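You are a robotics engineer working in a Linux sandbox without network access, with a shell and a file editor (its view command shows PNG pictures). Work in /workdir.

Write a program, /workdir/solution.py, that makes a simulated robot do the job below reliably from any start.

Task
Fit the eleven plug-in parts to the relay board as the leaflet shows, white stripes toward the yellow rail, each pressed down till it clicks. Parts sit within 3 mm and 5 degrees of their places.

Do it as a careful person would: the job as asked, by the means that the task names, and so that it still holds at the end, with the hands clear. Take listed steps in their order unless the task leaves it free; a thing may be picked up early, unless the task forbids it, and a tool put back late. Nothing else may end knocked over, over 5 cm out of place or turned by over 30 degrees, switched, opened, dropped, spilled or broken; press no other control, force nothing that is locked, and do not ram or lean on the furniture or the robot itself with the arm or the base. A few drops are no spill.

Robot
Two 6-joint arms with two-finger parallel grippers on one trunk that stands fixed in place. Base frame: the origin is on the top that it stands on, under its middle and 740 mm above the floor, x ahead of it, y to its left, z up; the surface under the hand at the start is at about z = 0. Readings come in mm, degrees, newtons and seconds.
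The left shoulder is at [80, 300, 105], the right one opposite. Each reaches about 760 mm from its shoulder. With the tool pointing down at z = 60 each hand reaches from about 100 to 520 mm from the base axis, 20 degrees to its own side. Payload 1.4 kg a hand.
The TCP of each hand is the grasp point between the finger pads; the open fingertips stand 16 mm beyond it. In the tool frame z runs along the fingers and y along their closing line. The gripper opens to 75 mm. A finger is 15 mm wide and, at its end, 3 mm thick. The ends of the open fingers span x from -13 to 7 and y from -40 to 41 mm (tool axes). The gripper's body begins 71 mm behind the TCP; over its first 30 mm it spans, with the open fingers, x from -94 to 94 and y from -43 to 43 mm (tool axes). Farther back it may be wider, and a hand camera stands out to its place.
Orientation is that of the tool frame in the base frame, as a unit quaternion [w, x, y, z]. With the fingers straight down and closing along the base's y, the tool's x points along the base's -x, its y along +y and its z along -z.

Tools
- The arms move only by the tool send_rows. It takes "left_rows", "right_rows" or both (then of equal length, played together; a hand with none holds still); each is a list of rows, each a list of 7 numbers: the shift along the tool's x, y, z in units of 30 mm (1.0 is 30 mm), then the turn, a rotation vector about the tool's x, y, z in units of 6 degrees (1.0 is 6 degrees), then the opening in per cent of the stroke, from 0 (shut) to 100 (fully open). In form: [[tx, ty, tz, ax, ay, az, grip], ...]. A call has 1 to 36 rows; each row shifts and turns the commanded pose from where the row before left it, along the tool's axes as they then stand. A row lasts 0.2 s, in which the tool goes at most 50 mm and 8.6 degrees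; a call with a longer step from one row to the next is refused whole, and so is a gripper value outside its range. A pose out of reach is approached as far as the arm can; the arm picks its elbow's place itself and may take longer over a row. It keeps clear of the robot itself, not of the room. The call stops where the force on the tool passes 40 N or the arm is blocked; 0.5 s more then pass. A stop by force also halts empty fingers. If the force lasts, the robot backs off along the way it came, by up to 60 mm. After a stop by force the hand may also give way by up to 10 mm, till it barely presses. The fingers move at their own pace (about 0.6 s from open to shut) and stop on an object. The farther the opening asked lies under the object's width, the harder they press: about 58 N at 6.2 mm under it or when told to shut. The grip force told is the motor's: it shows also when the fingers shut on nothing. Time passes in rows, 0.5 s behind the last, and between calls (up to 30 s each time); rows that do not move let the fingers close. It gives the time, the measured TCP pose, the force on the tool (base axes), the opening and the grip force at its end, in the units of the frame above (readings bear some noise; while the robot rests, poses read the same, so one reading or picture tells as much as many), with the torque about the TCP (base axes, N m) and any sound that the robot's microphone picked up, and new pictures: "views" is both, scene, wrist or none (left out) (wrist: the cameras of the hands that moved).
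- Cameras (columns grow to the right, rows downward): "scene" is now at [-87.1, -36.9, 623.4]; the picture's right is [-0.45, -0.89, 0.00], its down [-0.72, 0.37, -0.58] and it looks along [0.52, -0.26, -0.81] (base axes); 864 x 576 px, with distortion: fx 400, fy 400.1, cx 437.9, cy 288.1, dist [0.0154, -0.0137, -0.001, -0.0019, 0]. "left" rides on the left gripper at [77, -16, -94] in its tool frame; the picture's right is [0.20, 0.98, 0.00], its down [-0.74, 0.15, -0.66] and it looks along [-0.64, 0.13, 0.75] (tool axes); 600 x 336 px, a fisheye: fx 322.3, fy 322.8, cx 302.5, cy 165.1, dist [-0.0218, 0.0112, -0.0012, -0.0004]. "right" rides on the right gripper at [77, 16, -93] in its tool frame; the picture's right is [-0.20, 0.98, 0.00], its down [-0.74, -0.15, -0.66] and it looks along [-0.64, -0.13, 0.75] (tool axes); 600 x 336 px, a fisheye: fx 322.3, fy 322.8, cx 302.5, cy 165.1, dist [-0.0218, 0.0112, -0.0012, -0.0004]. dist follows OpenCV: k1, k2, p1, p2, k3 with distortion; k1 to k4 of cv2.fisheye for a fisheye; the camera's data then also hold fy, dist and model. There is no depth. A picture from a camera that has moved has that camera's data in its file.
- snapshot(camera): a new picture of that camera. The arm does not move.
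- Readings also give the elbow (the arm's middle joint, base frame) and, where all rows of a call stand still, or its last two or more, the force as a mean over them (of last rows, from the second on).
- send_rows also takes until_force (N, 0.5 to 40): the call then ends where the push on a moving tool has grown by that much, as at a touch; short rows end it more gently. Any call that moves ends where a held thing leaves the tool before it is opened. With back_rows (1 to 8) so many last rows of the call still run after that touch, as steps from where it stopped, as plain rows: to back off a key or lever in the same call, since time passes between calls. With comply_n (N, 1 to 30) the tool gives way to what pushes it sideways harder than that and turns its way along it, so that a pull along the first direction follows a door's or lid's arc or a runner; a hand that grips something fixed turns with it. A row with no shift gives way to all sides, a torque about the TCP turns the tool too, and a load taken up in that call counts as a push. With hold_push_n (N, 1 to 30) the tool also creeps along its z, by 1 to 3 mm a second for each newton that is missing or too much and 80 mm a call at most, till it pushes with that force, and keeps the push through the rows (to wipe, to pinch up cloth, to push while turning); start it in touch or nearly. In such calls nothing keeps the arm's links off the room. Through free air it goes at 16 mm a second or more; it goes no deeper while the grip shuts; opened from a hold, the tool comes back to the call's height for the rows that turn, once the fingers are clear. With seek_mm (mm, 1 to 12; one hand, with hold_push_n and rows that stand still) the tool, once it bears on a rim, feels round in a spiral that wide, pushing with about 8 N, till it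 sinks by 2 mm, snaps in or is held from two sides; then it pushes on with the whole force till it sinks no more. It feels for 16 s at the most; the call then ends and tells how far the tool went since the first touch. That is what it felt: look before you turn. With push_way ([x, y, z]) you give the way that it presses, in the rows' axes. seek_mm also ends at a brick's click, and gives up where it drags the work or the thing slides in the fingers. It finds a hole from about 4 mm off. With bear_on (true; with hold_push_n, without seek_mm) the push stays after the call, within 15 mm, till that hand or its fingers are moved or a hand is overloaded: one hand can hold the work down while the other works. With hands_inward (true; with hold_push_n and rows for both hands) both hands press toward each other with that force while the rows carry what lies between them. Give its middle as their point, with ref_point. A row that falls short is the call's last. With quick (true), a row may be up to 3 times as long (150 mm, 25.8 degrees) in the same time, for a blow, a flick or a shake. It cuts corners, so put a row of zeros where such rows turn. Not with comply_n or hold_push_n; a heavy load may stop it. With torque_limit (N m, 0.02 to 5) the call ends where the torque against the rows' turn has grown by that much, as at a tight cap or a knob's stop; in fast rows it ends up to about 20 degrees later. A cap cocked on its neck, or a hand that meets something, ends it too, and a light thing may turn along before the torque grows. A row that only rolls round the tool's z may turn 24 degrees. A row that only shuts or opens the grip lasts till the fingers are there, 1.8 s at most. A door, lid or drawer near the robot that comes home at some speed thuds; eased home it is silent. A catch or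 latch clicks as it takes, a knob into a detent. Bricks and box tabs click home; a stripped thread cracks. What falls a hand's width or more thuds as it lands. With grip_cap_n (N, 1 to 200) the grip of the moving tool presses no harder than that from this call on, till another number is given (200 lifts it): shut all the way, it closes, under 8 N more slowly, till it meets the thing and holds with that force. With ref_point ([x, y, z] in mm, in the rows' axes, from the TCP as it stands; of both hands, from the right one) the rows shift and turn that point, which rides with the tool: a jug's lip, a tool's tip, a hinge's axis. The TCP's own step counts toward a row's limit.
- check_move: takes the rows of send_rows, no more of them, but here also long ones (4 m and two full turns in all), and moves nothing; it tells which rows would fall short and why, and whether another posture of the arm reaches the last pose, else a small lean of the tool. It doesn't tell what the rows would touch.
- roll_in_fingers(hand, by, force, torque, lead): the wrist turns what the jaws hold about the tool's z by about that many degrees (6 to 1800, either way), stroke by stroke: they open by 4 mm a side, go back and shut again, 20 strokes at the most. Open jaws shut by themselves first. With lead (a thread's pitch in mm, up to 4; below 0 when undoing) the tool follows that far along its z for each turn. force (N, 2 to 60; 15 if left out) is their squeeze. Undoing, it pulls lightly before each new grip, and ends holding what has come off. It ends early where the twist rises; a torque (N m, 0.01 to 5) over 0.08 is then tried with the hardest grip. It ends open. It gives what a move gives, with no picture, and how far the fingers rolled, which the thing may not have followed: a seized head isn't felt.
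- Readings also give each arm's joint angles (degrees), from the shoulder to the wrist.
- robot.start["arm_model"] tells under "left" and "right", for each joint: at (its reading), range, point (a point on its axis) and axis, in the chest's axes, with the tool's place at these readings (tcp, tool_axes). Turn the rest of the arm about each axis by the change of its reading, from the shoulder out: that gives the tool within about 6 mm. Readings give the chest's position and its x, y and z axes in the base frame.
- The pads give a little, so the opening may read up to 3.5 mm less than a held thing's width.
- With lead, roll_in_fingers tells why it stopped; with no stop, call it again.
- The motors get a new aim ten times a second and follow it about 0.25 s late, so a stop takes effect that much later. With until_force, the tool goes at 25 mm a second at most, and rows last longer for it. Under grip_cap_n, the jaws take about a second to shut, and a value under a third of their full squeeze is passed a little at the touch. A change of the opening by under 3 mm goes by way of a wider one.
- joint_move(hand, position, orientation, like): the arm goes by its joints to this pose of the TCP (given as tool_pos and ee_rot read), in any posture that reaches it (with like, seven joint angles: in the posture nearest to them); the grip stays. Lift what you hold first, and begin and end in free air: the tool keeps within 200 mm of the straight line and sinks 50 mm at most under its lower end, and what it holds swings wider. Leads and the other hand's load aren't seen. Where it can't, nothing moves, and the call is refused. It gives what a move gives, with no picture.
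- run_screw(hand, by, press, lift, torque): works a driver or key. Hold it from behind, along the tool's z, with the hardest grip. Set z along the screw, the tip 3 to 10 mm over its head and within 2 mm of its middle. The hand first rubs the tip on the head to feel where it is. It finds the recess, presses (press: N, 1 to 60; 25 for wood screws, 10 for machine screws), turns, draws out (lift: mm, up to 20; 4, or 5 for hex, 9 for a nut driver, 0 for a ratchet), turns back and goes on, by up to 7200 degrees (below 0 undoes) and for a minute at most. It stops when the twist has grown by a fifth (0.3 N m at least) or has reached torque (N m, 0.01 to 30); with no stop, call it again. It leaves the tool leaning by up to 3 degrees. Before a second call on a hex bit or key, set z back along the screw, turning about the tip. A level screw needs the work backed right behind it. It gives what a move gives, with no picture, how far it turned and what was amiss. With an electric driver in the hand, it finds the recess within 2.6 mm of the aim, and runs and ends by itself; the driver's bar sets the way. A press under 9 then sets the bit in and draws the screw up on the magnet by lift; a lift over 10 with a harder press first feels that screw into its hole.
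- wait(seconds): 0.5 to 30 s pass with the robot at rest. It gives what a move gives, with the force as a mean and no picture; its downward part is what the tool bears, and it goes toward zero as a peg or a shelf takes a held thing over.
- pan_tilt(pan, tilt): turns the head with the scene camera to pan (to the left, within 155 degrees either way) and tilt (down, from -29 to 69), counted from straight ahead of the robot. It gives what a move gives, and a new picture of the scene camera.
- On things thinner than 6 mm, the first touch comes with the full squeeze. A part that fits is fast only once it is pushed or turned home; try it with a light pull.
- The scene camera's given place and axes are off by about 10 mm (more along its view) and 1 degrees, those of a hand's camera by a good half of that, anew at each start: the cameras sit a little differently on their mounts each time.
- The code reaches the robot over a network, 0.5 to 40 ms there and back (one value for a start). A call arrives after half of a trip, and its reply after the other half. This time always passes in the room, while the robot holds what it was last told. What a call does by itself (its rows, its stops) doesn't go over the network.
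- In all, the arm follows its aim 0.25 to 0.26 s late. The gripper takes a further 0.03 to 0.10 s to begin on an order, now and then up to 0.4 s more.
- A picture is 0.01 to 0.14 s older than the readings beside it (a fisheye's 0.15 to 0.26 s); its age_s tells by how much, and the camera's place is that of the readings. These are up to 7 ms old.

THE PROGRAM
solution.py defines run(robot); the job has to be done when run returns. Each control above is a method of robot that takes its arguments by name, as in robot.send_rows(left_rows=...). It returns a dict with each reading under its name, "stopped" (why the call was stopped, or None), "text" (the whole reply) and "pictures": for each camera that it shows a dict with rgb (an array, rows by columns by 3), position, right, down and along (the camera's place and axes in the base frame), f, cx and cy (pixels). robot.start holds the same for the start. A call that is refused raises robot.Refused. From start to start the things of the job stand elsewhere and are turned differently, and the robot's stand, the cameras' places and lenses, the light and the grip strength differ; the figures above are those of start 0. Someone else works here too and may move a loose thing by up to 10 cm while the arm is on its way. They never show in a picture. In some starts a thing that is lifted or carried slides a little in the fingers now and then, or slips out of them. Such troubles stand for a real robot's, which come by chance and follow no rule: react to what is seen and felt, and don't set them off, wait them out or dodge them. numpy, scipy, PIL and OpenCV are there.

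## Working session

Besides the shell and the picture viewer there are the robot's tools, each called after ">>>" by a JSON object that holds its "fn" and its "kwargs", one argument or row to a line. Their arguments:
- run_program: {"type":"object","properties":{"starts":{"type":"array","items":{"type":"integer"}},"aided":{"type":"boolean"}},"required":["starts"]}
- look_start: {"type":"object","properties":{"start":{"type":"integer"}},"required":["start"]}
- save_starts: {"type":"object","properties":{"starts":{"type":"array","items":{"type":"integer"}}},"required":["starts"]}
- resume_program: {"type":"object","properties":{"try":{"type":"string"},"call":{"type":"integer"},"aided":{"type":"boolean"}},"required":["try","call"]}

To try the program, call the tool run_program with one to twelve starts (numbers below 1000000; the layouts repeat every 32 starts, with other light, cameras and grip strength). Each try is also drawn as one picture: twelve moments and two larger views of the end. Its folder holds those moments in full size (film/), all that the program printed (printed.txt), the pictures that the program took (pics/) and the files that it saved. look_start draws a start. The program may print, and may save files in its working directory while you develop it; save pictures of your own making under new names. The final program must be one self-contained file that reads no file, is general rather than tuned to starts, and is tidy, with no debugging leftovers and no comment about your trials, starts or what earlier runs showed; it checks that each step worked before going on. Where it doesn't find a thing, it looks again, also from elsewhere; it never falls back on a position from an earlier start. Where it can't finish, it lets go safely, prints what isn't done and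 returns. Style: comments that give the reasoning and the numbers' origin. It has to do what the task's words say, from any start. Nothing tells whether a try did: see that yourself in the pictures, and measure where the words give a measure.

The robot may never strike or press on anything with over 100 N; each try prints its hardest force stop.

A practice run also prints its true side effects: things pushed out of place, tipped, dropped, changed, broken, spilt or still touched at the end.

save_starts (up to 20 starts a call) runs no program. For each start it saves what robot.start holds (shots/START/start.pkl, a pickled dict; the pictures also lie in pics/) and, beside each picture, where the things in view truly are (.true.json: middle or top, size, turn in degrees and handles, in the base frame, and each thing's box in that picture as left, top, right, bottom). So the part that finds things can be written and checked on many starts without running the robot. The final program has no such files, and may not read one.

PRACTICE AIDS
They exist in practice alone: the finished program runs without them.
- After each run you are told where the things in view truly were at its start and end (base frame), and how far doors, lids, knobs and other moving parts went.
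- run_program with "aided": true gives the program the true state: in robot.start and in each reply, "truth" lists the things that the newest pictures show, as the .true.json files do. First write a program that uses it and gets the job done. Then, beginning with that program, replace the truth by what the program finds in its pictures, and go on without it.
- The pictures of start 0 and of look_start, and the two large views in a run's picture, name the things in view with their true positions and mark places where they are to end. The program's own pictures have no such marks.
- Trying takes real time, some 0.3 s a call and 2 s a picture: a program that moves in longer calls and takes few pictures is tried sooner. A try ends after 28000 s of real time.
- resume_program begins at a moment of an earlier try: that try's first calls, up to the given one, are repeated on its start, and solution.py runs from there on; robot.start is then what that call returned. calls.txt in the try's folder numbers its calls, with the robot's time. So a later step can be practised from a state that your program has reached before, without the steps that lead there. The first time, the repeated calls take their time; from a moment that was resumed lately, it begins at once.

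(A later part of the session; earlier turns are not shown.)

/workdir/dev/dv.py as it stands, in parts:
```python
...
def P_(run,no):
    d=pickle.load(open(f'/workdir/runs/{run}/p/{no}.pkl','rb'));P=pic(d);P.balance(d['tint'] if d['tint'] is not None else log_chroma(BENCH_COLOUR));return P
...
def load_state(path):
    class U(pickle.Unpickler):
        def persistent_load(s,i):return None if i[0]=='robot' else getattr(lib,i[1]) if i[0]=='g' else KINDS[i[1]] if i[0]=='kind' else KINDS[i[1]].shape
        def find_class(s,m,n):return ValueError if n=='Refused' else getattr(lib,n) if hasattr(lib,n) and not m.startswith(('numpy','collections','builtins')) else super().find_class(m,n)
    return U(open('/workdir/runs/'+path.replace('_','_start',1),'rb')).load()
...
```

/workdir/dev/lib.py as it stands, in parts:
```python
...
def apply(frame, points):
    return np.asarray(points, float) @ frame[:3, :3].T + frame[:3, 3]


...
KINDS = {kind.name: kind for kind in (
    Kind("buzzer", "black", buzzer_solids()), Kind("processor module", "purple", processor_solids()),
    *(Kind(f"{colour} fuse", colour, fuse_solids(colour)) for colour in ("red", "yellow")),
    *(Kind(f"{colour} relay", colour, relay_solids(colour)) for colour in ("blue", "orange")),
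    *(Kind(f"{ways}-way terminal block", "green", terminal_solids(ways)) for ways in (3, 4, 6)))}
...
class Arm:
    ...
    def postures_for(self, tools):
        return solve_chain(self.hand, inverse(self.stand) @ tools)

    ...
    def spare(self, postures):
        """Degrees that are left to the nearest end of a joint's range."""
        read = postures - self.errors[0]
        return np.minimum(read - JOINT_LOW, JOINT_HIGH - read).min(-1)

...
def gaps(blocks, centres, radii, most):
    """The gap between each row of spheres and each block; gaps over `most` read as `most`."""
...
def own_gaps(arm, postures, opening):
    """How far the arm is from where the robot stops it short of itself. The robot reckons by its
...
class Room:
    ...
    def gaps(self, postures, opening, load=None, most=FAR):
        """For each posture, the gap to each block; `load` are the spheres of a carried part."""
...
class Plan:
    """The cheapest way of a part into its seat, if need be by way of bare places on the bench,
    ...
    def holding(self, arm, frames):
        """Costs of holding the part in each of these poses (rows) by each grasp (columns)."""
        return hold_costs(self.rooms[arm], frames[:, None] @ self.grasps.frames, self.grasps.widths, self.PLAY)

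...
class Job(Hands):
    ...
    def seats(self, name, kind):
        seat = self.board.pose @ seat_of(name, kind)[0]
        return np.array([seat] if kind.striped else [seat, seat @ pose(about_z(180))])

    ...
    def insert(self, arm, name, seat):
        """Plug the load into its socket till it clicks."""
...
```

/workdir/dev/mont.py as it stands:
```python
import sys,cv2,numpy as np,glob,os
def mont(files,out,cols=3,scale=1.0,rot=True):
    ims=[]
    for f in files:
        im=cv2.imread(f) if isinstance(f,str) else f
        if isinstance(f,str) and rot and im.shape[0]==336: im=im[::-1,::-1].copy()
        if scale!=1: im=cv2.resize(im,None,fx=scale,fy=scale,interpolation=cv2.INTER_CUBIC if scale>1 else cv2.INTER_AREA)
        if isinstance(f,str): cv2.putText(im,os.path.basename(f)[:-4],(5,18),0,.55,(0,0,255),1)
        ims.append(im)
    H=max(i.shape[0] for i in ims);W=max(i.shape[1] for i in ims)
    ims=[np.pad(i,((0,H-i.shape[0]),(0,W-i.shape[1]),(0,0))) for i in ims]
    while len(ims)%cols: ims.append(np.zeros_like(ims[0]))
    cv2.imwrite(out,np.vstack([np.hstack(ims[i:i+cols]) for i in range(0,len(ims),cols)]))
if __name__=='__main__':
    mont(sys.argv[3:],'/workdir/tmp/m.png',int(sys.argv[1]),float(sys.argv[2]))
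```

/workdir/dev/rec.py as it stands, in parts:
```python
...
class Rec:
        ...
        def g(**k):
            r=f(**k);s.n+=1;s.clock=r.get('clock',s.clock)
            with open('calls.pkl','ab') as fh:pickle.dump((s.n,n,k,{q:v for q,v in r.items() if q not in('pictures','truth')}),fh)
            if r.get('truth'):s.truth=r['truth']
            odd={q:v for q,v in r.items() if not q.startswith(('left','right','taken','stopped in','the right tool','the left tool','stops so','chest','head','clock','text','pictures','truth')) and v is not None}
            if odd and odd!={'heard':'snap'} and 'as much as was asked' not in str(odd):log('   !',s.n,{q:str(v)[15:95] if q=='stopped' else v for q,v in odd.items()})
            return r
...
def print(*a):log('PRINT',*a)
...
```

```bash
cd /workdir; cat src/64_inventory.py src/52_locate.py
```

```text
# ------------------------------------------------------------- keeping track of the parts

class Inventory(Cell):
    """Finds the loose parts, and keeps what is known of them up to date."""

    def on_bench(self, points):
        """Whether points are in front of the wall, near the board, and within an arm's length."""
        x, y, _ = np.moveaxis(apply(inverse(self.board.pose), points), -1, 0)
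        reach = np.min([np.linalg.norm(points - arm.base, axis=-1) for arm in self.arms.values()], 0)
        return (np.abs(x) < 620) & (y > -400) & (y < self.wall - 20) & (reach > 60) & (reach < 830)

    def unhidden(self, picture, point, without=()):
        """Whether a part at this point would show well."""
        if not in_good_view(picture, point, 25 if picture.fisheye else 15):
            return False
        distance, ray = np.linalg.norm(point - picture.eye), unit(point - picture.eye)
        fan = unit(point + 12 * np.vstack([axes_along(ray).T, -axes_along(ray).T]) - picture.eye)
        if (cast(picture.fingers, picture.eye, fan)[1] >= 0).any():
            return False
        line = point - ray * np.arange(20, distance - 100, 15)[:, None]
        arms = [arm for arm in self.arms.values() if arm.hand != picture.camera]
        return (cast(self.bodies(without), picture.eye, ray[None])[0][0] > distance - 15
                and all(block.distance(line).min(initial=99) > 20
                        for arm in arms for block in arm_blocks(arm, arm.posture)))

    def notice(self, picture, held=(), sure=None):
        """Bring the spots and the parts (but for one that is `sure`) up to date where this
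        picture shows the bench."""
        if picture.fisheye:
            for thing in (*self.kitting, self.leaflet):
                self.refit(picture, thing)
        for part in list(self.parts):
            if part is not sure and self.unhidden(picture, part.middle, [part]):
                rings = picture.project(part.middle + np.array([5, 10, 15])[:, None, None] * SIGHT_LINES[::6])
                if loose_likeness(picture.sample(picture.rgb, rings), part.kind.colour).mean() < 0.05:
                    self.parts.remove(part)
        found = [spot for spot in coloured_patches(picture, [*self.bodies(), *held], self.ground)
                 if self.on_bench(spot.middle)]
        # A known part's edge may show beside its model, the more so from far away.
        found = [spot for spot in found if not any(
            part.kind.colour == spot.colour and np.linalg.norm(part.middle - spot.middle) < (16 if picture.fisheye else 35)
            for part in (*self.parts, *self.fitted.values()))]
        self.spots = [old for old in self.spots if not self.unhidden(picture, old.middle) and not any(
            new.colour == old.colour and np.linalg.norm(new.middle - old.middle) < 45 for new in found)]
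        for spot in sorted(found, key=lambda spot: -spot.area):
            # A stripe can cut a part's patch in two.
            if not any(other.colour == spot.colour and np.linalg.norm(other.middle - spot.middle) < 26
                       for other in self.spots):
                self.spots.append(spot)

    def refit(self, picture, thing):
        """Set a kitting block or the leaflet right, as far as a hand's picture shows its edges."""
        if thing.block().distance(picture.eye) > 300:
            return
        if thing.shape is KITTING_BLOCK:
            self.seek_block(picture, thing, 110)
        reaches = (20, 14, 10, 6, 3, 2) if thing.doubt > 4 else (8, 5, 3, 2)
        fit = Fit([picture], thing.shape, thing.pose, thing.prior(thing.doubt, 0.3 * thing.doubt, 1, 0.3),
                  reaches, self.bodies([thing]))
        if fit.share > 0.4 and fit.matched > 15:
            thing.pose = pose(about_z(heading_of(fit.pose[:, 0])), fit.pose[:3, 3] * [1, 1, 0])
            thing.doubt = max(0.5 * thing.doubt, 1.5 if thing.shape is KITTING_BLOCK else 4)

    def seek_block(self, picture, block, reach):
        """Move a kitting block to where the picture clearly suits it better. Gives the score
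        there: 1.5 if all of the block shows."""
        place, yaw = block.pose[:2, 3], heading_of(block.pose[:, 0])
        here = lay_template(picture, BLOCK_PATTERN, place - 9, place + 9, [yaw], 3)[0].max()
        frame, score = find_pattern(picture, BLOCK_PATTERN, place, reach, yaw + np.arange(-90, 90, 7.5))
        if score > max(here + (0.1 if block.doubt > 4 else 0.4), 0.55):
            block.pose, block.doubt = frame, 10
        return score

    def look_round(self):
        """Draw the arms back and look over the whole bench with the head. Gives the kitting
        blocks that did not show well."""
        for arm in self.arms.values():
            if not arm.parked:
                self.park(arm)
        pictures = [self.overlook(apply(self.board.pose, (x, -60, 0))) for x in (0, -300, 300)]
        self.find_fixtures(pictures[0])
        unclear = []
        for side, picture in zip((-1, 1), pictures[1:]):
            self.survey.place(picture)
            beside = self.board.pose @ pose(position=(300 * side, 0, 0))
            known = [block for block in self.kitting if np.linalg.norm(block.middle - beside[:3, 3]) < 300]
            block = known[0] if known else Thing("kitting block", KITTING_BLOCK, beside, doubt=10)
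            score = self.seek_block(picture, block, 200)
            if score > 0.4 and not known:
                self.kitting.append(block)
            if 0.4 < score < 1.35 and block.doubt > 4:
                unclear.append(block)
        self.clear_now = np.any([picture.bare for picture in pictures], 0)
        for picture in pictures:
            self.notice(picture)
        return unclear

    def look_down(self, arm, point):
        """Take note of what a hand's camera sees round a point, from as steeply as it can."""
        postures, toward, merit = self.viewpoints(arm, point + 12 * UP, (220, 280), 0.2)
        for choice in np.argsort(-150 * toward[:, 2] - merit)[:5]:
            if self.can_go(arm, postures[choice], STROKE):
                self.go(arm, postures[choice], STROKE)
                picture = self.snap(arm)
                self.notice(picture)
                return picture
        return None

    def nearest_arm(self, point):
        """The right arm, which has the board, takes all that it reaches as well as the left."""
        return min(self.arms.values(), key=lambda arm: np.linalg.norm(point - arm.base)
                   + (0 if arm is self.fitter else 90))

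    @property
    def fitter(self):
        return min(self.arms.values(), key=lambda arm: np.linalg.norm(self.board.middle - arm.base))

    def inspect(self, spot, arm=None):
        """Look at a spot from two sides or more, till it is clear what lies there, and how."""
        arm, point = arm or self.nearest_arm(spot.middle), spot.middle
        kinds = [kind for kind in KINDS.values() if kind.colour == spot.colour]
        pictures, tried, best = [], np.empty((0, 3)), None
        for _ in range(6):
            postures, toward, merit = self.viewpoints(arm, point, (150, 185, 230, 280, 340), 0.25)
            if not len(postures):
                break
            novelty = np.linalg.norm(toward[:, None] - tried, axis=2).min(1, initial=2)
            merit += 70 * np.minimum(novelty, 1.1) - 60 * np.abs(toward[:, 2] - (0.75 if pictures else 0.95))
            if best and best.kind.striped and best.stripe < 25:
                merit += 80 * toward @ best.pose[:3, 2]
            order = np.argsort(0.1 * np.abs(postures - arm.posture).max(1) - merit)[:8]
            choice = next((index for index in order if self.can_go(arm, postures[index], STROKE)), None)
            if choice is None:
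                break
            tried = np.vstack([tried, toward[choice]])
            self.go(arm, postures[choice], STROKE)
            picture = self.snap(arm)
            self.notice(picture)
            near = [other.middle for other in self.spots
                    if other.colour == spot.colour and np.linalg.norm(other.middle - point) < 125]
            if near:
                seen_at = min(near, key=lambda middle: np.linalg.norm(middle - point))
                if np.linalg.norm(seen_at - point) > 30:
                    # It is not where it was, so the earlier pictures no longer hold.
                    pictures, tried, best = [], tried[:0], None
                point = point if best else seen_at
            elif len(tried) > 1 and not (best and best.filled > 0.5):
                break
            if not in_good_view(picture, point, 35):
                continue
            pictures = pictures[-2:] + [picture]
            guesses = locate(kinds, pictures, point, self.bodies(), self.ground)
            best = guesses[0] if guesses else None
            if best and best.filled > 0.5:
                point = best.middle
            if best and len(pictures) > 1 and is_clear(guesses, len(tried)):
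                return self.enter(best, pictures)
        self.seen_unclearly = not len(tried) or bool(best and best.filled > 0.5)
        self.forget_spots(spot.colour, point)
        return None

    def forget_spots(self, colour, point):
        self.spots = [spot for spot in self.spots
                      if spot.colour != colour or np.linalg.norm(spot.middle - point) > 28]

    def enter(self, guess, pictures):
        """Take a part into the list. It also serves the survey as a landmark."""
        part = Thing(guess.kind, guess.kind.shape, guess.start if guess.resting else guess.pose, guess.resting, 1.0)
        part.pose = guess.pose
        for picture in pictures:
            fit = Fit([picture], part.shape, part.pose, stiffness(3, 2), (6, 4, 3, 2, 2), self.bodies())
            if fit.share > 0.5:
                self.survey.add(picture, fit, part)
        self.survey.solve(pictures)
        self.parts.append(part)
        self.forget_spots(guess.kind.colour, part.middle)
        self.notice(pictures[-1])
        return part


def is_clear(guesses, looks):
    """Whether the best guess fits well, shows its stripe, and has no rival. After more looks
    less is asked, as a part in a corner never shows whole."""
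    best, patience = guesses[0], 0.06 * max(looks - 2, 0)

    def differs(guess):
        angle = angle_of(inverse(best.pose) @ guess.pose)
        if not best.kind.striped:
            angle = min(angle, angle_of(about_z(180) @ (inverse(best.pose) @ guess.pose)[:3, :3]))
        return guess.kind is not best.kind or angle > 20

    rival = max([guess.merit for guess in guesses if differs(guess)], default=0)
    return (best.filled > 0.72 - patience and best.fit.share > 0.5 - patience
            and rival < (0.94 + patience / 3) * best.merit
            and (best.stripe > 25 or not best.kind.striped or looks > 3))

# ------------------------------------------------------------------- a part's full pose

class Crop:
    """The piece of a picture round a point, as a camera aimed at that point would show it. It
    scores poses of a part by how well each pixel that the part would cover suits its material."""

    HALF, PITCH = 80, 0.6      # pixels, and mm a pixel at the point's distance

    def __init__(self, picture, point, colour, bodies=()):
        self.picture, self.eye = picture, picture.eye
        self.distance = np.linalg.norm(point - self.eye)
        self.axes, self.focal = axes_along(unit(point - self.eye)), self.distance / self.PITCH
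        steps = np.arange(-self.HALF, self.HALF + 1.0)
        self.rays = unit(np.stack(np.meshgrid(steps, steps, self.focal), -1)[:, :, 0]) @ self.axes.T
        pixels = picture.project(self.eye + self.rays)
        rgb = picture.sample(picture.rgb, pixels)
        # Nothing can be told where a known body is in front, or behind in the part's own colour.
        few = self.rays[::2, ::2]
        bodies = [*picture.fingers, *bodies]
        depth, body, material, _ = (a.reshape(*few.shape[:2], -1) for a in cast(bodies, self.eye, few.reshape(-1, 3)))
        alike = np.isin(material, [MATERIAL[name] for name in LOOKS_LIKE.get(colour, (colour,))])
        hidden = (depth < self.distance - 15) | ((body >= 0) & (body < len(picture.fingers)) & (depth < self.distance + 15))

        def widened(mask, by=5):
            return cv2.dilate(cv2.resize(mask.astype(np.float32), rgb.shape[:2]), np.ones((by, by)))

        on_block = widened(material == MATERIAL["pink"], 25)
        own, bench, pink = loose_likeness(rgb, colour, on_block), likeness(rgb, "bench"), likeness(rgb, "pink")
        white = likeness(rgb, "white") * (1 - own)
        alike, shown = widened(alike), picture.shows(pixels, 1)
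        doubtful = np.maximum(widened(hidden) * (1 - own * (1 - alike)), 0)
        self.own = own * (1 - alike) * shown
        ground = np.maximum(bench, 0.7 * pink * on_block) * (1 - own)
        other = np.clip(1 - own - ground - white, 0, 1)
        maps = np.zeros((len(MATERIAL), *own.shape), np.float32)
        maps[MATERIAL[colour]] = self.own + 0.15 * own * alike - ground - 0.9 * white - 0.4 * other
        maps[MATERIAL["white"]] = 2.5 * white - 1.5 * own - ground - 0.2 * other
        maps[MATERIAL["metal"]] = 0.8 * (white + other) - 0.5 * own - 0.6 * ground
        maps[MATERIAL["pins"]] = 0.5 * (white + other) + 0.4 * own - 0.2 * ground
        maps[MATERIAL["hole"]] = 2.5 * ramp(-rgb[..., 1], -60, -40) * (1 - 0.6 * own) - 0.3 * own - ground - white
        maps *= shown * (1 - doubtful)
        maps[:, [0, -1]] = maps[:, :, [0, -1]] = -0.5
        self.maps, self.white = maps, white * (1 - doubtful) * shown
        self.telling = shown * (1 - doubtful) * (1 - 0.85 * alike)

    def seeds(self):
        """Rays to the thickest patches of the part's colour, the most central first."""
        thick = cv2.GaussianBlur(self.own, (0, 0), 8 / self.PITCH)
        rows, columns = np.nonzero((thick == cv2.dilate(thick, np.ones((21, 21)))) & (thick > 0.12))
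        order = np.argsort(np.hypot(rows - self.HALF, columns - self.HALF))
        return self.rays[rows[order], columns[order]]

    def scores(self, kind, rotations, middles, count):
        """Scores of many poses, from `count` points of the nearest aspect; mm2 that suit."""
        points, materials, areas = kind.aspects
        offsets = middles - self.eye
        aspect = (np.einsum("nji,nj->ni", rotations, offsets) @ SIGHT_LINES.T).argmax(1)
        to_camera = (np.swapaxes(rotations, 1, 2) @ self.axes).astype(np.float32)
        local = points[aspect, :count] @ to_camera + (offsets @ self.axes).astype(np.float32)[:, None]
        pixels = (local[..., :2] * (self.focal / local[..., 2:]) + (self.HALF + 0.5)).astype(np.int32)
        np.clip(pixels, 0, 2 * self.HALF, out=pixels)
        values = self.maps[materials[aspect, :count], pixels[..., 1], pixels[..., 0]]
        return values.mean(1) * areas[aspect] * self.distance ** 2 / (offsets ** 2).sum(1)

    def likeliest(self, kind, frame, shifts, axis, angles, pivot):
        """The best of the poses that a frame takes by these shifts and turns about an axis."""
        turned = np.array([twisted(frame, np.r_[0, 0, 0, np.radians(angle) * axis], pivot) for angle in angles])
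        rotations = np.repeat(turned[:, :3, :3], len(shifts), 0)
        middles = ((turned @ [*kind.shape.middle, 1])[:, None, :3] + shifts).reshape(-1, 3)
        best = self.scores(kind, rotations, middles, 400).argmax()
        return pose(rotations[best], middles[best] - rotations[best] @ kind.shape.middle)

    def score(self, kind, frame):
        """The exact score of one pose, the best that it could be, and the stripe's area seen."""
        _, body, material, _ = cast([(kind.shape, frame)], self.eye, self.rays.reshape(-1, 3))
        covered = np.flatnonzero(body == 0)
        values = self.maps.reshape(len(MATERIAL), -1)[material[covered], covered]
        on_stripe = covered[material[covered] == MATERIAL["white"]]
        sums = values.sum(), self.telling.ravel()[covered].sum(), self.white.ravel()[on_stripe].sum()
        return np.array(sums) * self.PITCH ** 2


# What else in the models has a part's colour.
LOOKS_LIKE = {"black": ("black", "finger", "hole"), "green": ("green", "pcb", "header"),
              "yellow": ("yellow", "rail")}


def first_guesses(kind, crop, ray, ground):
    """All attitudes in steps of 15 degrees, each resting where the ray meets the part's middle.
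    The ray may miss that by 6 mm, so the flat ones, which are likeliest, are also tried beside it."""
    spins = np.array([about_z(angle) for angle in range(0, 360, 15)])
    aimed = np.array([axes_along(line).T for line in SIGHT_LINES[::2]])
    askew = (axes_along(ray) @ spins[:, None] @ aimed).reshape(-1, 3, 3)
    flat = (spins[:, None] @ kind.lying).reshape(-1, 3, 3)
    beside = unit(crop.distance * ray + grid_in((-6, -6, 0), (6, 6, 0), 3) @ axes_along(ray).T)
    rotations = np.vstack([askew, np.repeat(flat, len(beside), 0)])
    rays = np.vstack([np.tile(ray, (len(askew), 1)), np.tile(beside, (len(flat), 1))])
    heights = -(rotations[:, 2] @ (kind.shape.hull - kind.shape.middle).T).min(1)
    level = ground(crop.eye + ray * (12 - crop.eye[2]) / min(ray[2], -0.1))
    reach = (heights + level - crop.eye[2]) / np.minimum(rays[:, 2], -0.1)
    return rotations, crop.eye + rays * reach[:, None]


def twins(crop, rotations, middles):
    """A box looks much the same in its 24 attitudes: these of each pose, and shifted a little."""
    attitudes = (rotations[:, None] @ BOX_TURNS).reshape(-1, 3, 3)
    shifts = grid_in((-6, -6, 0), (6, 6, 0), 3) @ crop.axes.T
    return np.repeat(attitudes, len(shifts), 0), (np.repeat(middles, 24, 0)[:, None] + shifts).reshape(-1, 3)


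def climb(rate, rotations, middles, stages, rng):
    """Keep the best poses and let each try random small changes. A stage is (poses kept, tries
    of each, points scored, spread in mm, spread in degrees)."""
    for keep, tries, count, shift, angle in stages:
        best = np.argsort(-rate(rotations, middles, count))
        if keep < 100:
            best = distinct(rotations, middles, best, keep)
        rotations, middles = rotations[best[:keep]], middles[best[:keep]]
        for _ in range(3):
            changes = rng.normal(size=(len(middles), tries, 6)) * rng.uniform(0.2, 1.3, (len(middles), tries, 1))
            changes[:, 0] = 0
            changes[:, 1::3, 3:] = 0
            changes[:, 2::3, 3:5] = 0
            turns = Rotation.from_rotvec(np.radians(angle) * changes[..., 3:].reshape(-1, 3)).as_matrix()
            tried = (turns @ np.repeat(rotations, tries, 0), (middles[:, None] + shift * changes[..., :3]).reshape(-1, 3))
            best = rate(*tried, count).reshape(-1, tries).argmax(1) + tries * np.arange(len(middles))
            rotations, middles = tried[0][best], tried[1][best]
    rates = rate(rotations, middles, 400)
    best = distinct(rotations, middles, np.argsort(-rates), len(rates))
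    return rotations[best], middles[best], rates[best]


def distinct(rotations, middles, order, most):
    """The first poses in this order that differ from all before them by 20 degrees or 6 mm."""
    kept = []
    while len(order) and len(kept) < most:
        kept.append(order[0])
        cosines = ((rotations[order] * rotations[kept[-1]]).sum((1, 2)) - 1) / 2
        order = order[(cosines < 0.94) | (np.linalg.norm(middles[order] - middles[kept[-1]], axis=1) > 6)]
    return np.array(kept)


def laid_flat(kind, frame, ground):
    """The nearest pose in which the part lies flat, if the given one is close to it."""
    up = frame[2, :3]
    lying = max(kind.lying, key=lambda rotation: rotation[2] @ up)
    axes = turn_between(frame[:3, :3] @ lying[2], UP) @ frame[:3, :3]
    middle = apply(frame, kind.shape.middle)
    flat = pose(axes, middle - axes @ kind.shape.middle)
    corners = apply(flat, kind.shape.hull)
    feet = corners[corners[:, 2] < corners[:, 2].min() + 1]
    drop = ground(feet).min() - corners[:, 2].min()
    return shifted(flat, drop * UP) if lying[2] @ up > np.cos(np.radians(12)) and abs(drop) < 8 else None


class Guess:
    """A pose of a part that has been fitted to the edges in some crops, and its merit."""

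    def __init__(self, kind, frame, resting, crops, bodies, prior=None):
        self.kind, self.resting, self.start = kind, resting, frame
        if prior is None:
            prior = stiffness([4, 4, 1], [0.7, 0.7, 8]) if resting else stiffness(4, 6)
        self.fit = Fit([crop.picture for crop in crops], kind.shape, frame, prior, (5, 4, 3, 2, 2), bodies)
        self.pose, self.middle = self.fit.pose, apply(self.fit.pose, kind.shape.middle)
        area, most, self.stripe = sum(crop.score(kind, self.pose) for crop in crops)
        self.filled, self.telling = min(area / max(most, 100), 1), most / len(crops)
        self.merit = (area + most * 0.3 * self.fit.share) / len(crops) * (1.02 if resting else 1)


def locate(kinds, pictures, point, bodies, ground):
    """Guesses, best first, at the part that the pictures show near a point. `ground` gives the
    height of what it may rest on; `bodies` are the known things around it."""
    crops = [Crop(picture, point, kinds[0].colour, bodies) for picture in pictures]
    lead = max(crops, key=lambda crop: crop.own.sum())
    rng, found = np.random.default_rng(0), []
    for kind in kinds:
        def rate(rotations, middles, count, kind=kind):
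            corners = (kind.shape.hull - kind.shape.middle) @ np.swapaxes(rotations, 1, 2) + middles[:, None]
            hovering = np.abs((corners[..., 2] - ground(corners)).min(1))
            suits = sum(crop.scores(kind, rotations, middles, count) for crop in crops) / len(crops)
            return suits - 6 * np.clip(hovering - 1.5, 0, 15)

        for ray in lead.seeds()[:1]:
            fine = [(14, 18, 400, 1.0, 3), (10, 18, 400, 0.5, 2)]
            first = climb(rate, *first_guesses(kind, lead, ray, ground),
                          [(500, 5, 64, 2.5, 5), (60, 10, 160, 1.5, 5), fine[0]], rng)
            starts = map(np.concatenate, zip(first, twins(lead, first[0][:2], first[1][:2])))
            found += [(merit, kind, pose(rotation, middle - rotation @ kind.shape.middle))
                      for rotation, middle, merit in zip(*climb(rate, *starts, [(40, 10, 160, 1.5, 4), *fine], rng))]
    found.sort(key=lambda entry: -entry[0])
    guesses = []
    for merit, kind, frame in found[:6]:
        if merit > max(0.85 * found[0][0], 30):
            flat = laid_flat(kind, frame, ground)
            guesses.append(Guess(kind, frame, False, crops, bodies))
            if flat is not None:
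                guesses.append(Guess(kind, flat, True, crops, bodies))
    return sorted(guesses, key=lambda guess: -guess.merit)
```

```bash
cd /workdir; export OMP_NUM_THREADS=1 OPENBLAS_NUM_THREADS=1; cat > tmp/e3.py <<'E'
import sys;sys.path.insert(0,'/workdir/dev')
from dv import *
c=load_state('027_15/state228.pkl')[0];k=KINDS['red fuse']
for a in c.arms.values():a.load=None
P=Plan(c,k,c.seats('F1',k));F,V,O=P.stops;G=P.grasps
for a in c.arms.values():
    H=P.holding(a,F);ok=np.isfinite(H).any(0)
    for i in np.flatnonzero(ok&G.seating):
        print(a.hand,i,apply(G.frames[i],(0,0,16)),G.frames[i][:3,2],G.frames[i][:3,0],np.isfinite(H[:,i]).sum(),P.seating[a][i])
        T=P.seats@G.frames[i];q=a.postures_for(T);g=P.rooms[a].gaps(q,36)
        print('    ',q,a.spare(q),own_gaps(a,q,36),g.min(1),g.argmin(1),len(g[0]))
E
python3 tmp/e3.py
```

```text
left 66 [ 0.    0.   20.25] [ 0.    0.87 -0.5 ] [-0.   -0.5  -0.87] 21 inf
     [[ -65.77   77.15  -29.73  165.18  -52.45 -128.26]
 [ -37.53   75.03    0.66  115.56   60.27  102.29]] [-75.3  -28.33] [26.13 40.  ] [40.   30.94] [ 0 31] 43
left 70 [ 0.    0.   20.25] [ 0.    0.82 -0.57] [-0.   -0.57 -0.82] 20 inf
     [[ -64.64   75.53  -26.12  157.38  -48.94 -123.15]
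 [ -38.78   73.62    1.65  112.32   55.56   98.53]] [-67.5  -27.35] [26.55 40.  ] [40.   39.32] [ 0 31] 43
left 73 [-0.  -1.  19.5] [ 0.    0.77 -0.64] [-0.   -0.64 -0.77] 10 inf
     [[ -63.51   74.18  -22.86  150.59  -45.12 -118.87]
 [ -40.02   72.47    2.14  110.3    50.73   95.64]] [-60.71 -26.86] [31.51 40.  ] [40. 40.] [0 0] 43
left 107 [ 0.   1.  19.5] [-0.   -0.64 -0.77] [-0.   -0.77  0.64] 17 inf
     [[-35.85  76.79   4.27 106.11  40.38 -79.82]
 [-67.27  77.93 -23.46 144.05 -35.08  60.61]] [-24.72 -54.17] [40. 40.] [33.65 40.  ] [31  0] 43
left 109 [ 0.    0.   20.25] [-0.   -0.71 -0.71] [-0.   -0.71  0.71] 29 inf
     [[-35.01  78.27   3.95 107.06  45.16 -77.78]
 [-68.03  79.43 -25.94 148.78 -39.11  57.78]] [-25.05 -58.89] [40.   33.12] [25.66 40.  ] [31  0] 43
left 112 [ 0.    0.   20.25] [-0.   -0.77 -0.64] [-0.   -0.64  0.77] 30 inf
     [[-34.19  79.93   3.29 108.65  49.88 -75.32]
 [-68.76  81.11 -28.73 154.17 -42.96  54.47]] [-25.71 -64.29] [40.   26.59] [18.14 40.  ] [31  0] 43
left 191 [ 0.    0.   20.25] [-0.   -0.87 -0.5 ] [ 0.    0.5  -0.87] 21 inf
     [[ -37.53   75.03    0.66  115.56   60.27  102.29]
 [ -65.77   77.15  -29.73  165.18  -52.45 -128.26]] [-28.33 -75.3 ] [40.   26.13] [30.94 40.  ] [31  0] 43
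left 195 [ 0.    0.   20.25] [-0.   -0.82 -0.57] [ 0.    0.57 -0.82] 20 inf
     [[ -38.78   73.62    1.65  112.32   55.56   98.53]
 [ -64.64   75.53  -26.12  157.38  -48.94 -123.15]] [-27.35 -67.5 ] [40.   26.55] [39.32 40.  ] [31  0] 43
left 198 [ 0.   1.  19.5] [-0.   -0.77 -0.64] [ 0.    0.64 -0.77] 10 inf
     [[ -40.02   72.47    2.14  110.3    50.73   95.64]
 [ -63.51   74.18  -22.86  150.59  -45.12 -118.87]] [-26.86 -60.71] [40.   31.51] [40. 40.] [0 0] 43
left 232 [-0.  -1.  19.5] [ 0.    0.64 -0.77] [0.   0.77 0.64] 17 inf
     [[-67.27  77.93 -23.46 144.05 -35.08  60.61]
 [-35.85  76.79   4.27 106.11  40.38 -79.82]] [-54.17 -24.72] [40. 40.] [40.   33.65] [ 0 31] 43
left 234 [ 0.    0.   20.25] [ 0.    0.71 -0.71] [0.   0.71 0.71] 29 inf
     [[-68.03  79.43 -25.94 148.78 -39.11  57.78]
 [-35.01  78.27   3.95 107.06  45.16 -77.78]] [-58.89 -25.05] [33.12 40.  ] [40.   25.66] [ 0 31] 43
left 237 [ 0.    0.   20.25] [ 0.    0.77 -0.64] [0.   0.64 0.77] 30 inf
     [[-68.76  81.11 -28.73 154.17 -42.96  54.47]
 [-34.19  79.93   3.29 108.65  49.88 -75.32]] [-64.29 -25.71] [26.59 40.  ] [40.   18.14] [ 0 31] 43
right 66 [ 0.    0.   20.25] [ 0.    0.87 -0.5 ] [-0.   -0.5  -0.87] 37 inf
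     [[ 18.3   -8.37 148.45 -16.42 -24.26 -14.67]
 [ 33.07  78.95  -4.85 165.62  11.31 172.84]] [ 26.58 -79.15] [ 40.   -23.24] [-34.36  39.96] [32 13] 43
right 70 [ 0.    0.   20.25] [ 0.    0.82 -0.57] [-0.   -0.57 -0.82] 33 inf
     [[ 19.52  -7.59 143.3   -7.11 -21.95 -15.95]
 [ 32.74  76.9    0.39 157.34  10.91 171.69]] [ 31.73 -70.87] [40.   -3.26] [-22.49  40.  ] [32  0] 43
right 73 [-0.  -1.  19.5] [ 0.    0.77 -0.64] [-0.   -0.64 -0.77] 15 inf
     [[ 20.65  -6.08 138.28   1.25 -19.68 -16.98]
 [ 32.4   74.99   5.63 148.95  10.4  170.54]] [ 36.75 -62.48] [40.   15.55] [-10.45  34.97] [32 17] 43
right 107 [ 0.   1.  19.5] [-0.   -0.64 -0.77] [-0.   -0.77  0.64] 23 inf
     [[ 33.49  78.84  -4.39 145.26   7.92 -10.26]
 [ 16.46  -7.41 147.49   4.43 -18.96 156.36]] [-58.79 -40.18] [-14.21  40.  ] [40.    2.68] [ 0 17] 43
right 109 [ 0.    0.   20.25] [-0.   -0.71 -0.71] [-0.   -0.71  0.71] 30 inf
     [[ 33.7   80.8   -8.91 152.81   8.63  -9.38]
 [ 15.44  -7.09 152.    -5.01 -21.55 157.2 ]] [-66.35 -41.01] [-32.75  40.  ] [40.   -1.81] [ 0 32] 43
right 112 [ 0.    0.   20.25] [-0.   -0.77 -0.64] [-0.   -0.64  0.77] 33 inf
     [[ 33.9   82.88 -13.4  160.25   9.26  -8.47]
 [ 14.39  -5.5  156.49 -15.78 -24.16 158.31]] [-73.79 -42.12] [-27.5  40. ] [40.   -5.86] [ 0 32] 43
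right 191 [ 0.    0.   20.25] [-0.   -0.87 -0.5 ] [ 0.    0.5  -0.87] 37 inf
     [[ 33.07  78.95  -4.85 165.62  11.31 172.84]
 [ 18.3   -8.37 148.45 -16.42 -24.26 -14.67]] [-79.15  26.58] [-23.24  40.  ] [ 39.96 -34.36] [13 32] 43
right 195 [ 0.    0.   20.25] [-0.   -0.82 -0.57] [ 0.    0.57 -0.82] 33 inf
     [[ 32.74  76.9    0.39 157.34  10.91 171.69]
 [ 19.52  -7.59 143.3   -7.11 -21.95 -15.95]] [-70.87  31.73] [-3.26 40.  ] [ 40.   -22.49] [ 0 32] 43
right 198 [ 0.   1.  19.5] [-0.   -0.77 -0.64] [ 0.    0.64 -0.77] 15 inf
     [[ 32.4   74.99   5.63 148.95  10.4  170.54]
 [ 20.65  -6.08 138.28   1.25 -19.68 -16.98]] [-62.48  36.75] [15.55 40.  ] [ 34.97 -10.45] [17 32] 43
right 232 [-0.  -1.  19.5] [ 0.    0.64 -0.77] [0.   0.77 0.64] 23 inf
     [[ 16.46  -7.41 147.49   4.43 -18.96 156.36]
 [ 33.49  78.84  -4.39 145.26   7.92 -10.26]] [-40.18 -58.79] [ 40.   -14.21] [ 2.68 40.  ] [17  0] 43
right 234 [ 0.    0.   20.25] [ 0.    0.71 -0.71] [0.   0.71 0.71] 30 inf
     [[ 15.44  -7.09 152.    -5.01 -21.55 157.2 ]
 [ 33.7   80.8   -8.91 152.81   8.63  -9.38]] [-41.01 -66.35] [ 40.   -32.75] [-1.81 40.  ] [32  0] 43
right 237 [ 0.    0.   20.25] [ 0.    0.77 -0.64] [0.   0.64 0.77] 33 inf
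     [[ 14.39  -5.5  156.49 -15.78 -24.16 158.31]
 [ 33.9   82.88 -13.4  160.25   9.26  -8.47]] [-42.12 -73.79] [ 40.  -27.5] [-5.86 40.  ] [32  0] 43
```

```bash
cd /workdir; export OMP_NUM_THREADS=1 OPENBLAS_NUM_THREADS=1; grep -h "recheck the" runs/027_start*/log.txt | cut -c1-120; SC=0.9 python3 dev/see.py 027_19:230,236,254,47,54,66,241,242 027_15:134
```

```text
 X 701 134 recheck the blue relay is not where it was 0.35/0.35/442
 X 173 47 recheck the red fuse is not where it was 0.28/0.28/281
 X 189 54 recheck the red fuse is not where it was 0.42/0.29/394
 X 228 66 recheck the red fuse is not where it was -0.26/0.24/-148
 X 244 73 recheck the red fuse is not where it was 0.06/0.27/107
 X 1026 230 recheck the 6-way terminal block is not where it was 0.51/0.24/497
 X 1044 236 recheck the 6-way terminal block is not where it was 0.55/0.25/538
 X 1125 254 recheck the 6-way terminal block is not where it was 0.41/0.12/269
```

View /workdir/tmp/m.png

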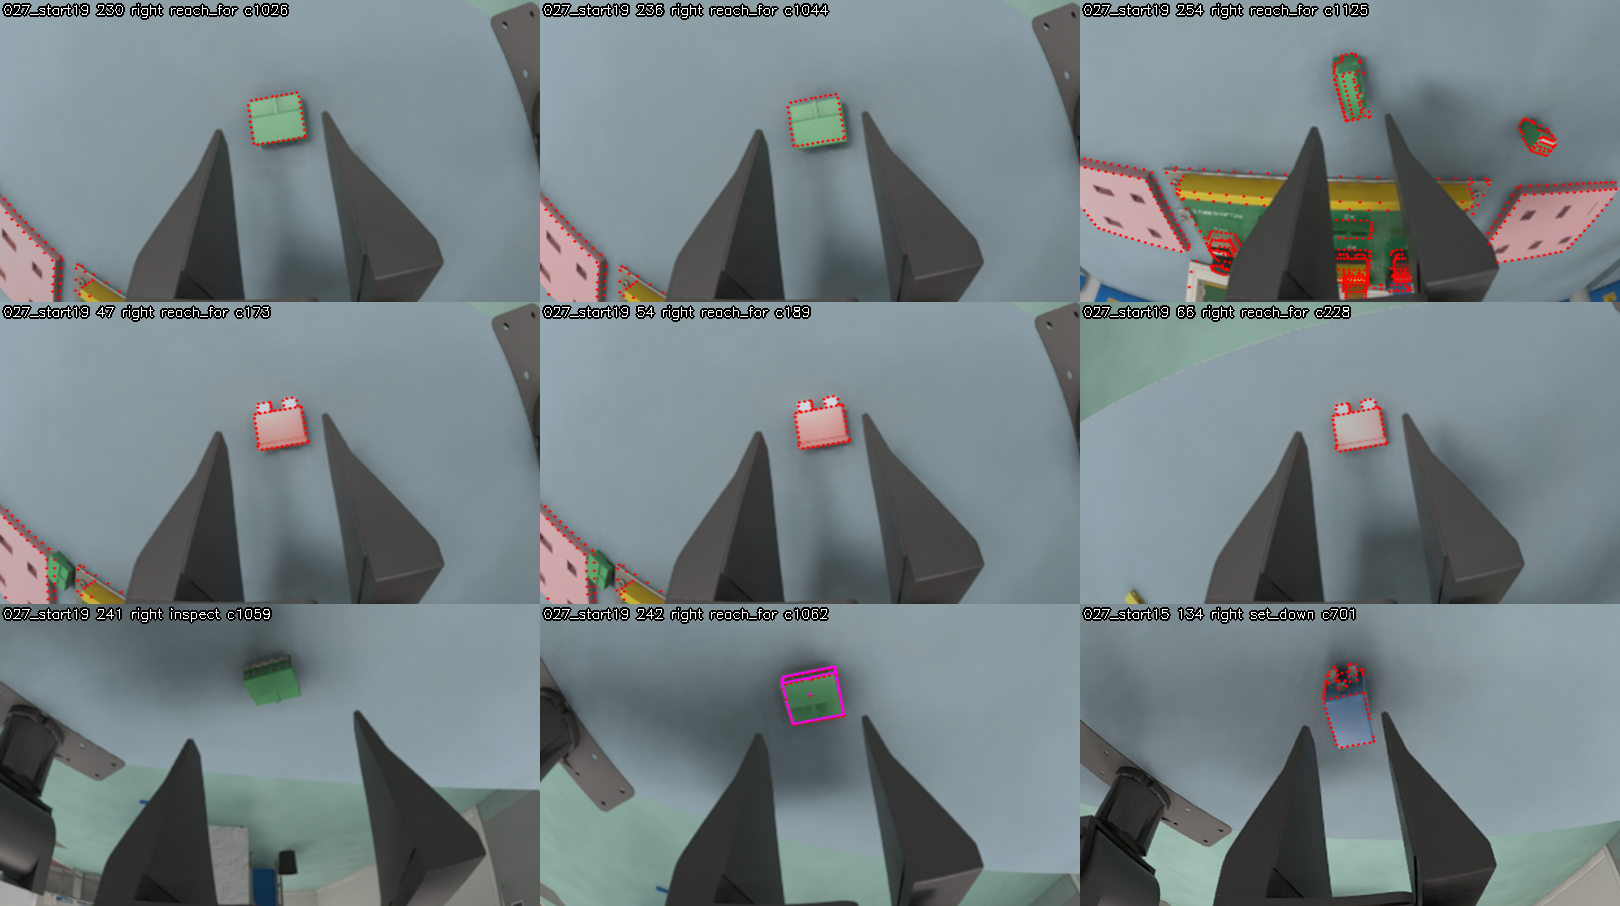

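```bash
cd /workdir; export OMP_NUM_THREADS=1 OPENBLAS_NUM_THREADS=1; cat src/30_picture.py; python3 - <<'E'
import sys;sys.path.insert(0,'/workdir/dev')
from dv import *
for run,n,pts in (('19',230,[(310,140),(305,115)]),('19',47,[(312,140),(312,128)]),('19',66,[(312,140),(312,128)]),('15',134,[(300,140),(300,120)]),('19',254,[(300,110)])):
    P=P_('027_start'+run,n)
    print(run,n,[P.rgb[v,u].round() for u,v in pts],'bench',P.rgb[120,380].round(),P.rgb[100,250].round())
E
```

```text
# --------------------------------------------------------------------------- pictures

# Brightness, red against green and yellow against blue, weighted to like noise.
OPPONENT = np.array([[1 / 3, 1 / 3, 1 / 3], [0.9, -0.9, 0], [0.375, 0.375, -0.75]], np.float32)


def log_chroma(rgb):
    logs = np.log(np.asarray(rgb, np.float32) + 4)
    return np.stack([logs[..., 0] - logs[..., 1], logs[..., 2] - logs[..., 1]], -1)


class Picture:
    """A picture with its lens and its camera's pose; `fingers` are the bodies that hide it."""

    def __init__(self, data, arm=None):
        self.raw = data["rgb"]
        self.size = np.array(self.raw.shape[1::-1])
        self.fisheye = data["model"] == "fisheye"
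        self.focal = np.array([data["f"], data["fy"]])
        self.centre = np.array([data["cx"], data["cy"]])
        self.distortion = np.array(data["dist"], float)
        axes = np.array([data["right"], data["down"], data["along"]]).T
        self.pose = self.told = pose(Rotation.from_matrix(axes).as_matrix(), data["position"])
        self.camera, self.fingers = "scene", []
        if arm:
            self.camera, self.read, self.causes = arm.hand, arm.read, arm.causes(arm.read)
            self.finger_shape = finger_shape(round(arm.width, 1))

    @property
    def eye(self):
        return self.pose[:3, 3]

    def project(self, points):
        local = (np.asarray(points, float) - self.eye) @ self.pose[:3, :3]
        k = self.distortion
        if self.fisheye:
            radius = np.hypot(local[..., 0], local[..., 1]) + 1e-9
            angle = np.arctan2(radius, local[..., 2])
            a2 = angle * angle
            bent = angle * (1 + a2 * (k[0] + a2 * (k[1] + a2 * (k[2] + a2 * k[3]))))
            return local[..., :2] * (bent / radius)[..., None] * self.focal + self.centre
        x, y = np.moveaxis(local[..., :2] / np.maximum(local[..., 2:], 1e-3), -1, 0)
        r2 = np.minimum(x * x + y * y, 3)
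        gain = 1 + r2 * (k[0] + r2 * (k[1] + r2 * k[4]))
        flat = np.stack([x * gain + 2 * k[2] * x * y + k[3] * (r2 + 2 * x * x),
                         y * gain + 2 * k[3] * x * y + k[2] * (r2 + 2 * y * y)], -1)
        return flat * self.focal + self.centre

    def rays(self, pixels):
        pixels = np.asarray(pixels, float)
        matrix = np.array([[self.focal[0], 0, self.centre[0]],
                           [0, self.focal[1], self.centre[1]], [0, 0, 1]])
        undistort = cv2.fisheye.undistortPoints if self.fisheye else cv2.undistortPoints
        flat = undistort(np.ascontiguousarray(pixels.reshape(-1, 1, 2)), matrix, self.distortion)
        local = unit(np.c_[flat[:, 0], np.ones(len(flat))])
        return (local @ self.pose[:3, :3].T).reshape(*pixels.shape[:-1], 3)

    def on_level(self, pixels, z):
        rays = self.rays(pixels)
        return self.eye + rays * ((z - self.eye[2]) / np.minimum(rays[..., 2:], -1e-3))

    def shows(self, pixels, margin=0):
        return ((pixels >= margin) & (pixels <= self.size - 1 - margin)).all(-1)

    @staticmethod
    def sample(image, pixels, method=cv2.INTER_LINEAR):
        """Values of an image at an (n, m, 2) array of pixels."""
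        return cv2.remap(image, pixels.astype(np.float32), None, method,
                         borderMode=cv2.BORDER_REPLICATE)

    def bench_tint(self, points):
        """The commonest chroma at these points, most of which are on bare bench."""
        pixels = self.project(points[:, None])
        colours = self.sample(self.raw, pixels)[self.shows(pixels)]
        chroma = log_chroma(colours[colours.mean(1) > 65])
        # Colour casts move the bench by up to 0.2; the pink blocks and the board lie farther.
        chroma = chroma[np.abs(chroma - log_chroma(BENCH_COLOUR)).max(1) < 0.25]
        if len(chroma) < 30:
            return None
        tint = np.median(chroma, 0)
        for radius in (0.1, 0.05, 0.03):
            distance = np.linalg.norm(chroma - tint, axis=1)
            tint = np.median(chroma[distance <= max(radius, distance.min())], 0)
        return tint

    def balance(self, tint):
        """Scale the colours so that the bench gets BENCH_COLOUR. A camera keeps its tint, but
        sets its exposure anew for each picture."""
        few = self.raw[::4, ::4].reshape(-1, 3)
        bench = few[(np.linalg.norm(log_chroma(few) - tint, axis=1) < 0.05) & (few[:, 1] > 50)]
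        level = np.percentile(bench[:, 1], 60) if len(bench) > 150 else 150.0
        seen = (level + 4) * np.exp([tint[0], 0, tint[1]]) - 4
        self.rgb = self.raw * (BENCH_COLOUR / seen).astype(np.float32)
        self.features = cv2.GaussianBlur(self.rgb @ OPPONENT.T, (0, 0), 0.6)


# ------------------------------------------------------------- fitting shapes to edges

class Edges:
    """The edges of a body that a picture should show, with the step in colour across each."""

    def __init__(self, picture, shape, frame, others=(), outline_only=False):
        self.picture = picture
        bodies = [(shape, frame), *others, *picture.fingers]
        eye, pixel = picture.eye, 1 / picture.focal[0]
        points, ways = apply(frame, shape.edge_points), shape.edge_ways @ frame[:3, :3].T
        depth, rays = np.linalg.norm(points - eye, axis=1), unit(points - eye)
        across = np.cross(rays, ways)
        keep = np.flatnonzero(picture.shows(picture.project(points), 4)
                              & (np.linalg.norm(across, axis=1) > 0.25)
                              & (rays @ picture.pose[:3, 2] > 0.3))
        keep = keep[cast(bodies, eye, rays[keep])[0] > depth[keep] - 0.5]
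        across = unit(across)

        def beside(offsets):
            fan = np.vstack([rays[keep] + across[keep] * (pixel * d) for d in offsets])
            return [a.reshape(len(offsets), len(keep), *a.shape[1:]) for a in cast(bodies, eye, fan)]

        # A true edge has different surfaces on its two sides, the nearer one being the body's.
        reach, body, material, normal = beside((-0.1, 0.1))
        own = np.where(reach[0] < reach[1], body[0], body[1]) == 0
        differs = material[0] != material[1]
        if not outline_only:
            differs |= ((normal[0] * normal[1]).sum(1) < 0.8) | (np.abs(reach[0] - reach[1]) > 3)
        keep = keep[own & differs & (np.abs(reach.min(0) - depth[keep]) < 0.5)]
        # It can be measured if both sides stay even for 2.5 pixels and no finger is near.
        _, body, material, normal = beside((-2.5, -1, 1, 2.5, -4, 4))
        colour = (shaded(material.ravel(), normal.reshape(-1, 3)) @ OPPONENT.T).reshape(6, -1, 3)
        step = (colour[2] + colour[3] - colour[1] - colour[0]) / 2
        size = np.linalg.norm(step, axis=1)
        uneven = (np.linalg.norm(colour[0] - colour[1], axis=1)
                  + np.linalg.norm(colour[2] - colour[3], axis=1))
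        good = (uneven < 0.5 * size + 1) & (size > 6) & ~(body > len(others)).any(0)
        self.index, self.step = keep[good], step[good]
        self.crease = (material[1] == material[2])[good]
        self.local = shape.edge_points[self.index]
        points = points[self.index]
        pixels = picture.project(points)
        along = unit(picture.project(points + 0.2 * ways[self.index]) - pixels)
        self.normals = np.c_[-along[:, 1], along[:, 0]]
        outward = picture.project(points + 0.2 * across[self.index]) - pixels
        self.normals *= np.sign((outward * self.normals).sum(1))[:, None]

    def match(self, frame, reach):
        """Find each edge within `reach` pixels of where the pose puts it, and weigh the find."""
        pixels = self.picture.project(apply(frame, self.local))
        self.found, self.weight = pixels, np.zeros(len(pixels))
        if not len(pixels):
            return
        offsets = np.arange(-reach - 1.5, reach + 1.51, 0.5)
        line = pixels[:, None] + offsets[:, None] * self.normals[:, None]
        along = (self.normals[:, ::-1] * [1, -1])[:, None]
        profile = sum(Picture.sample(self.picture.features, line + d * along, cv2.INTER_CUBIC)
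                      for d in (-1.2, 0, 1.2)) / 3
        slope, offsets = profile[:, 4:] - profile[:, :-4], offsets[2:-2]
        size = np.linalg.norm(self.step, axis=1)
        rise = np.einsum("ijk,ik->ij", slope, unit(self.step))
        # Which of two faces of one material is the brighter depends on the lamps.
        rise = np.where(self.crease[:, None], np.maximum(rise, -0.5 * rise), rise)
        score = rise * np.clip(rise / (np.linalg.norm(slope, axis=2) + 1e-6), 0, 1) ** 2
        inner = score[:, 1:-1]
        peaks = np.where((inner >= score[:, :-2]) & (inner > score[:, 2:]), inner, 0)
        merit = np.minimum(peaks / (0.45 * size[:, None]), 1) + 1e-4 * peaks
        best = (merit * np.exp(-0.7 * (offsets[1:-1] / reach) ** 2)).argmax(1)
        rows = np.arange(len(best))
        before, top, after = (rise[rows, best + k] for k in range(3))
        vertex = np.clip(0.5 * (before - after) / np.minimum(before - 2 * top + after, -1e-6), -1, 1)
        self.found = pixels + (offsets[best + 1] + 0.5 * vertex)[:, None] * self.normals
        strength = peaks[rows, best]
        self.weight = np.clip((strength - 2) / 14, 0, 1) * np.clip(strength / (0.25 * size), 0, 1)

    def misses(self, frame):
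        """How far the edges found lie from those of the pose, in pixels."""
        return ((self.found - self.picture.project(apply(frame, self.local))) * self.normals).sum(1)

    def slopes(self, frame, pivot):
        """Pixels that each edge moves for each part of a twist about the pivot."""
        points = apply(frame, self.local)
        moved = self.picture.project(points + 0.01 * np.eye(3)[:, None])
        gradient = ((moved - self.picture.project(points)) * self.normals).sum(2).T / 0.01
        return np.c_[gradient, np.cross(points - pivot, gradient)]


class Fit:
    """The pose of a shape that agrees best with the edges in the pictures and with a prior."""

    # Neighbouring edge points share their errors, so each counts as if good to one pixel only.
    PIXEL_ERROR = 1.0

    def __init__(self, pictures, shape, start, prior, reaches, others=(), pivot=None,
                 expected=None, outline_only=False):
        expected = start if expected is None else expected
        self.pivot = apply(expected, shape.middle) if pivot is None else pivot
        self.pose, made_at = start, None
        for reach in reaches:
            moved = np.inf if made_at is None else np.abs(
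                apply(self.pose, shape.corners) - apply(made_at, shape.corners)).max()
            if moved > 1.5:
                made_at = self.pose
                self.edges = [Edges(p, shape, self.pose, others, outline_only) for p in pictures]
            for edges in self.edges:
                edges.match(self.pose, reach)
            weight = np.concatenate([edges.weight for edges in self.edges])
            miss = np.concatenate([edges.misses(self.pose) for edges in self.edges])
            slopes = np.vstack([edges.slopes(self.pose, self.pivot) for edges in self.edges])
            pull = prior @ twist_between(self.pose, expected, self.pivot)
            twist = np.zeros(6)
            for scale in (0.6, 0.4, 0.25, 0.2, 0.2):
                trust = weight / (1 + ((miss - slopes @ twist) / (scale * reach + 0.5)) ** 2) ** 2
                weighted = slopes.T * (trust / self.PIXEL_ERROR ** 2)
                self.information = weighted @ slopes
                twist = np.linalg.solve(self.information + prior, weighted @ miss + pull)
            self.pose = twisted(self.pose, twist, self.pivot)
        self.pull = weighted @ (miss - slopes @ twist)
        close = weight * np.exp(-0.5 * ((miss - slopes @ twist) / 0.8) ** 2)
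        due = np.concatenate([np.where(edges.crease, 0.3, 1) for edges in self.edges])
        self.matched = (close * due).sum()
        self.share = self.matched / max(due.sum(), 1)

19 230 [array([110., 163., 119.], dtype=float32), array([117., 166., 126.], dtype=float32)] bench [107. 124. 130.] [117. 134. 140.]
19 47 [array([186., 145., 140.], dtype=float32), array([187., 159., 156.], dtype=float32)] bench [108. 124. 130.] [117. 132. 140.]
19 66 [array([172., 160., 157.], dtype=float32), array([172., 158., 155.], dtype=float32)] bench [116. 131. 138.] [119. 136. 144.]
15 134 [array([ 90., 109., 135.], dtype=float32), array([ 68.,  91., 118.], dtype=float32)] bench [105. 120. 126.] [78. 90. 94.]
19 254 [array([ 69., 142.,  87.], dtype=float32)] bench [72. 85. 89.] [117. 136. 143.]
```

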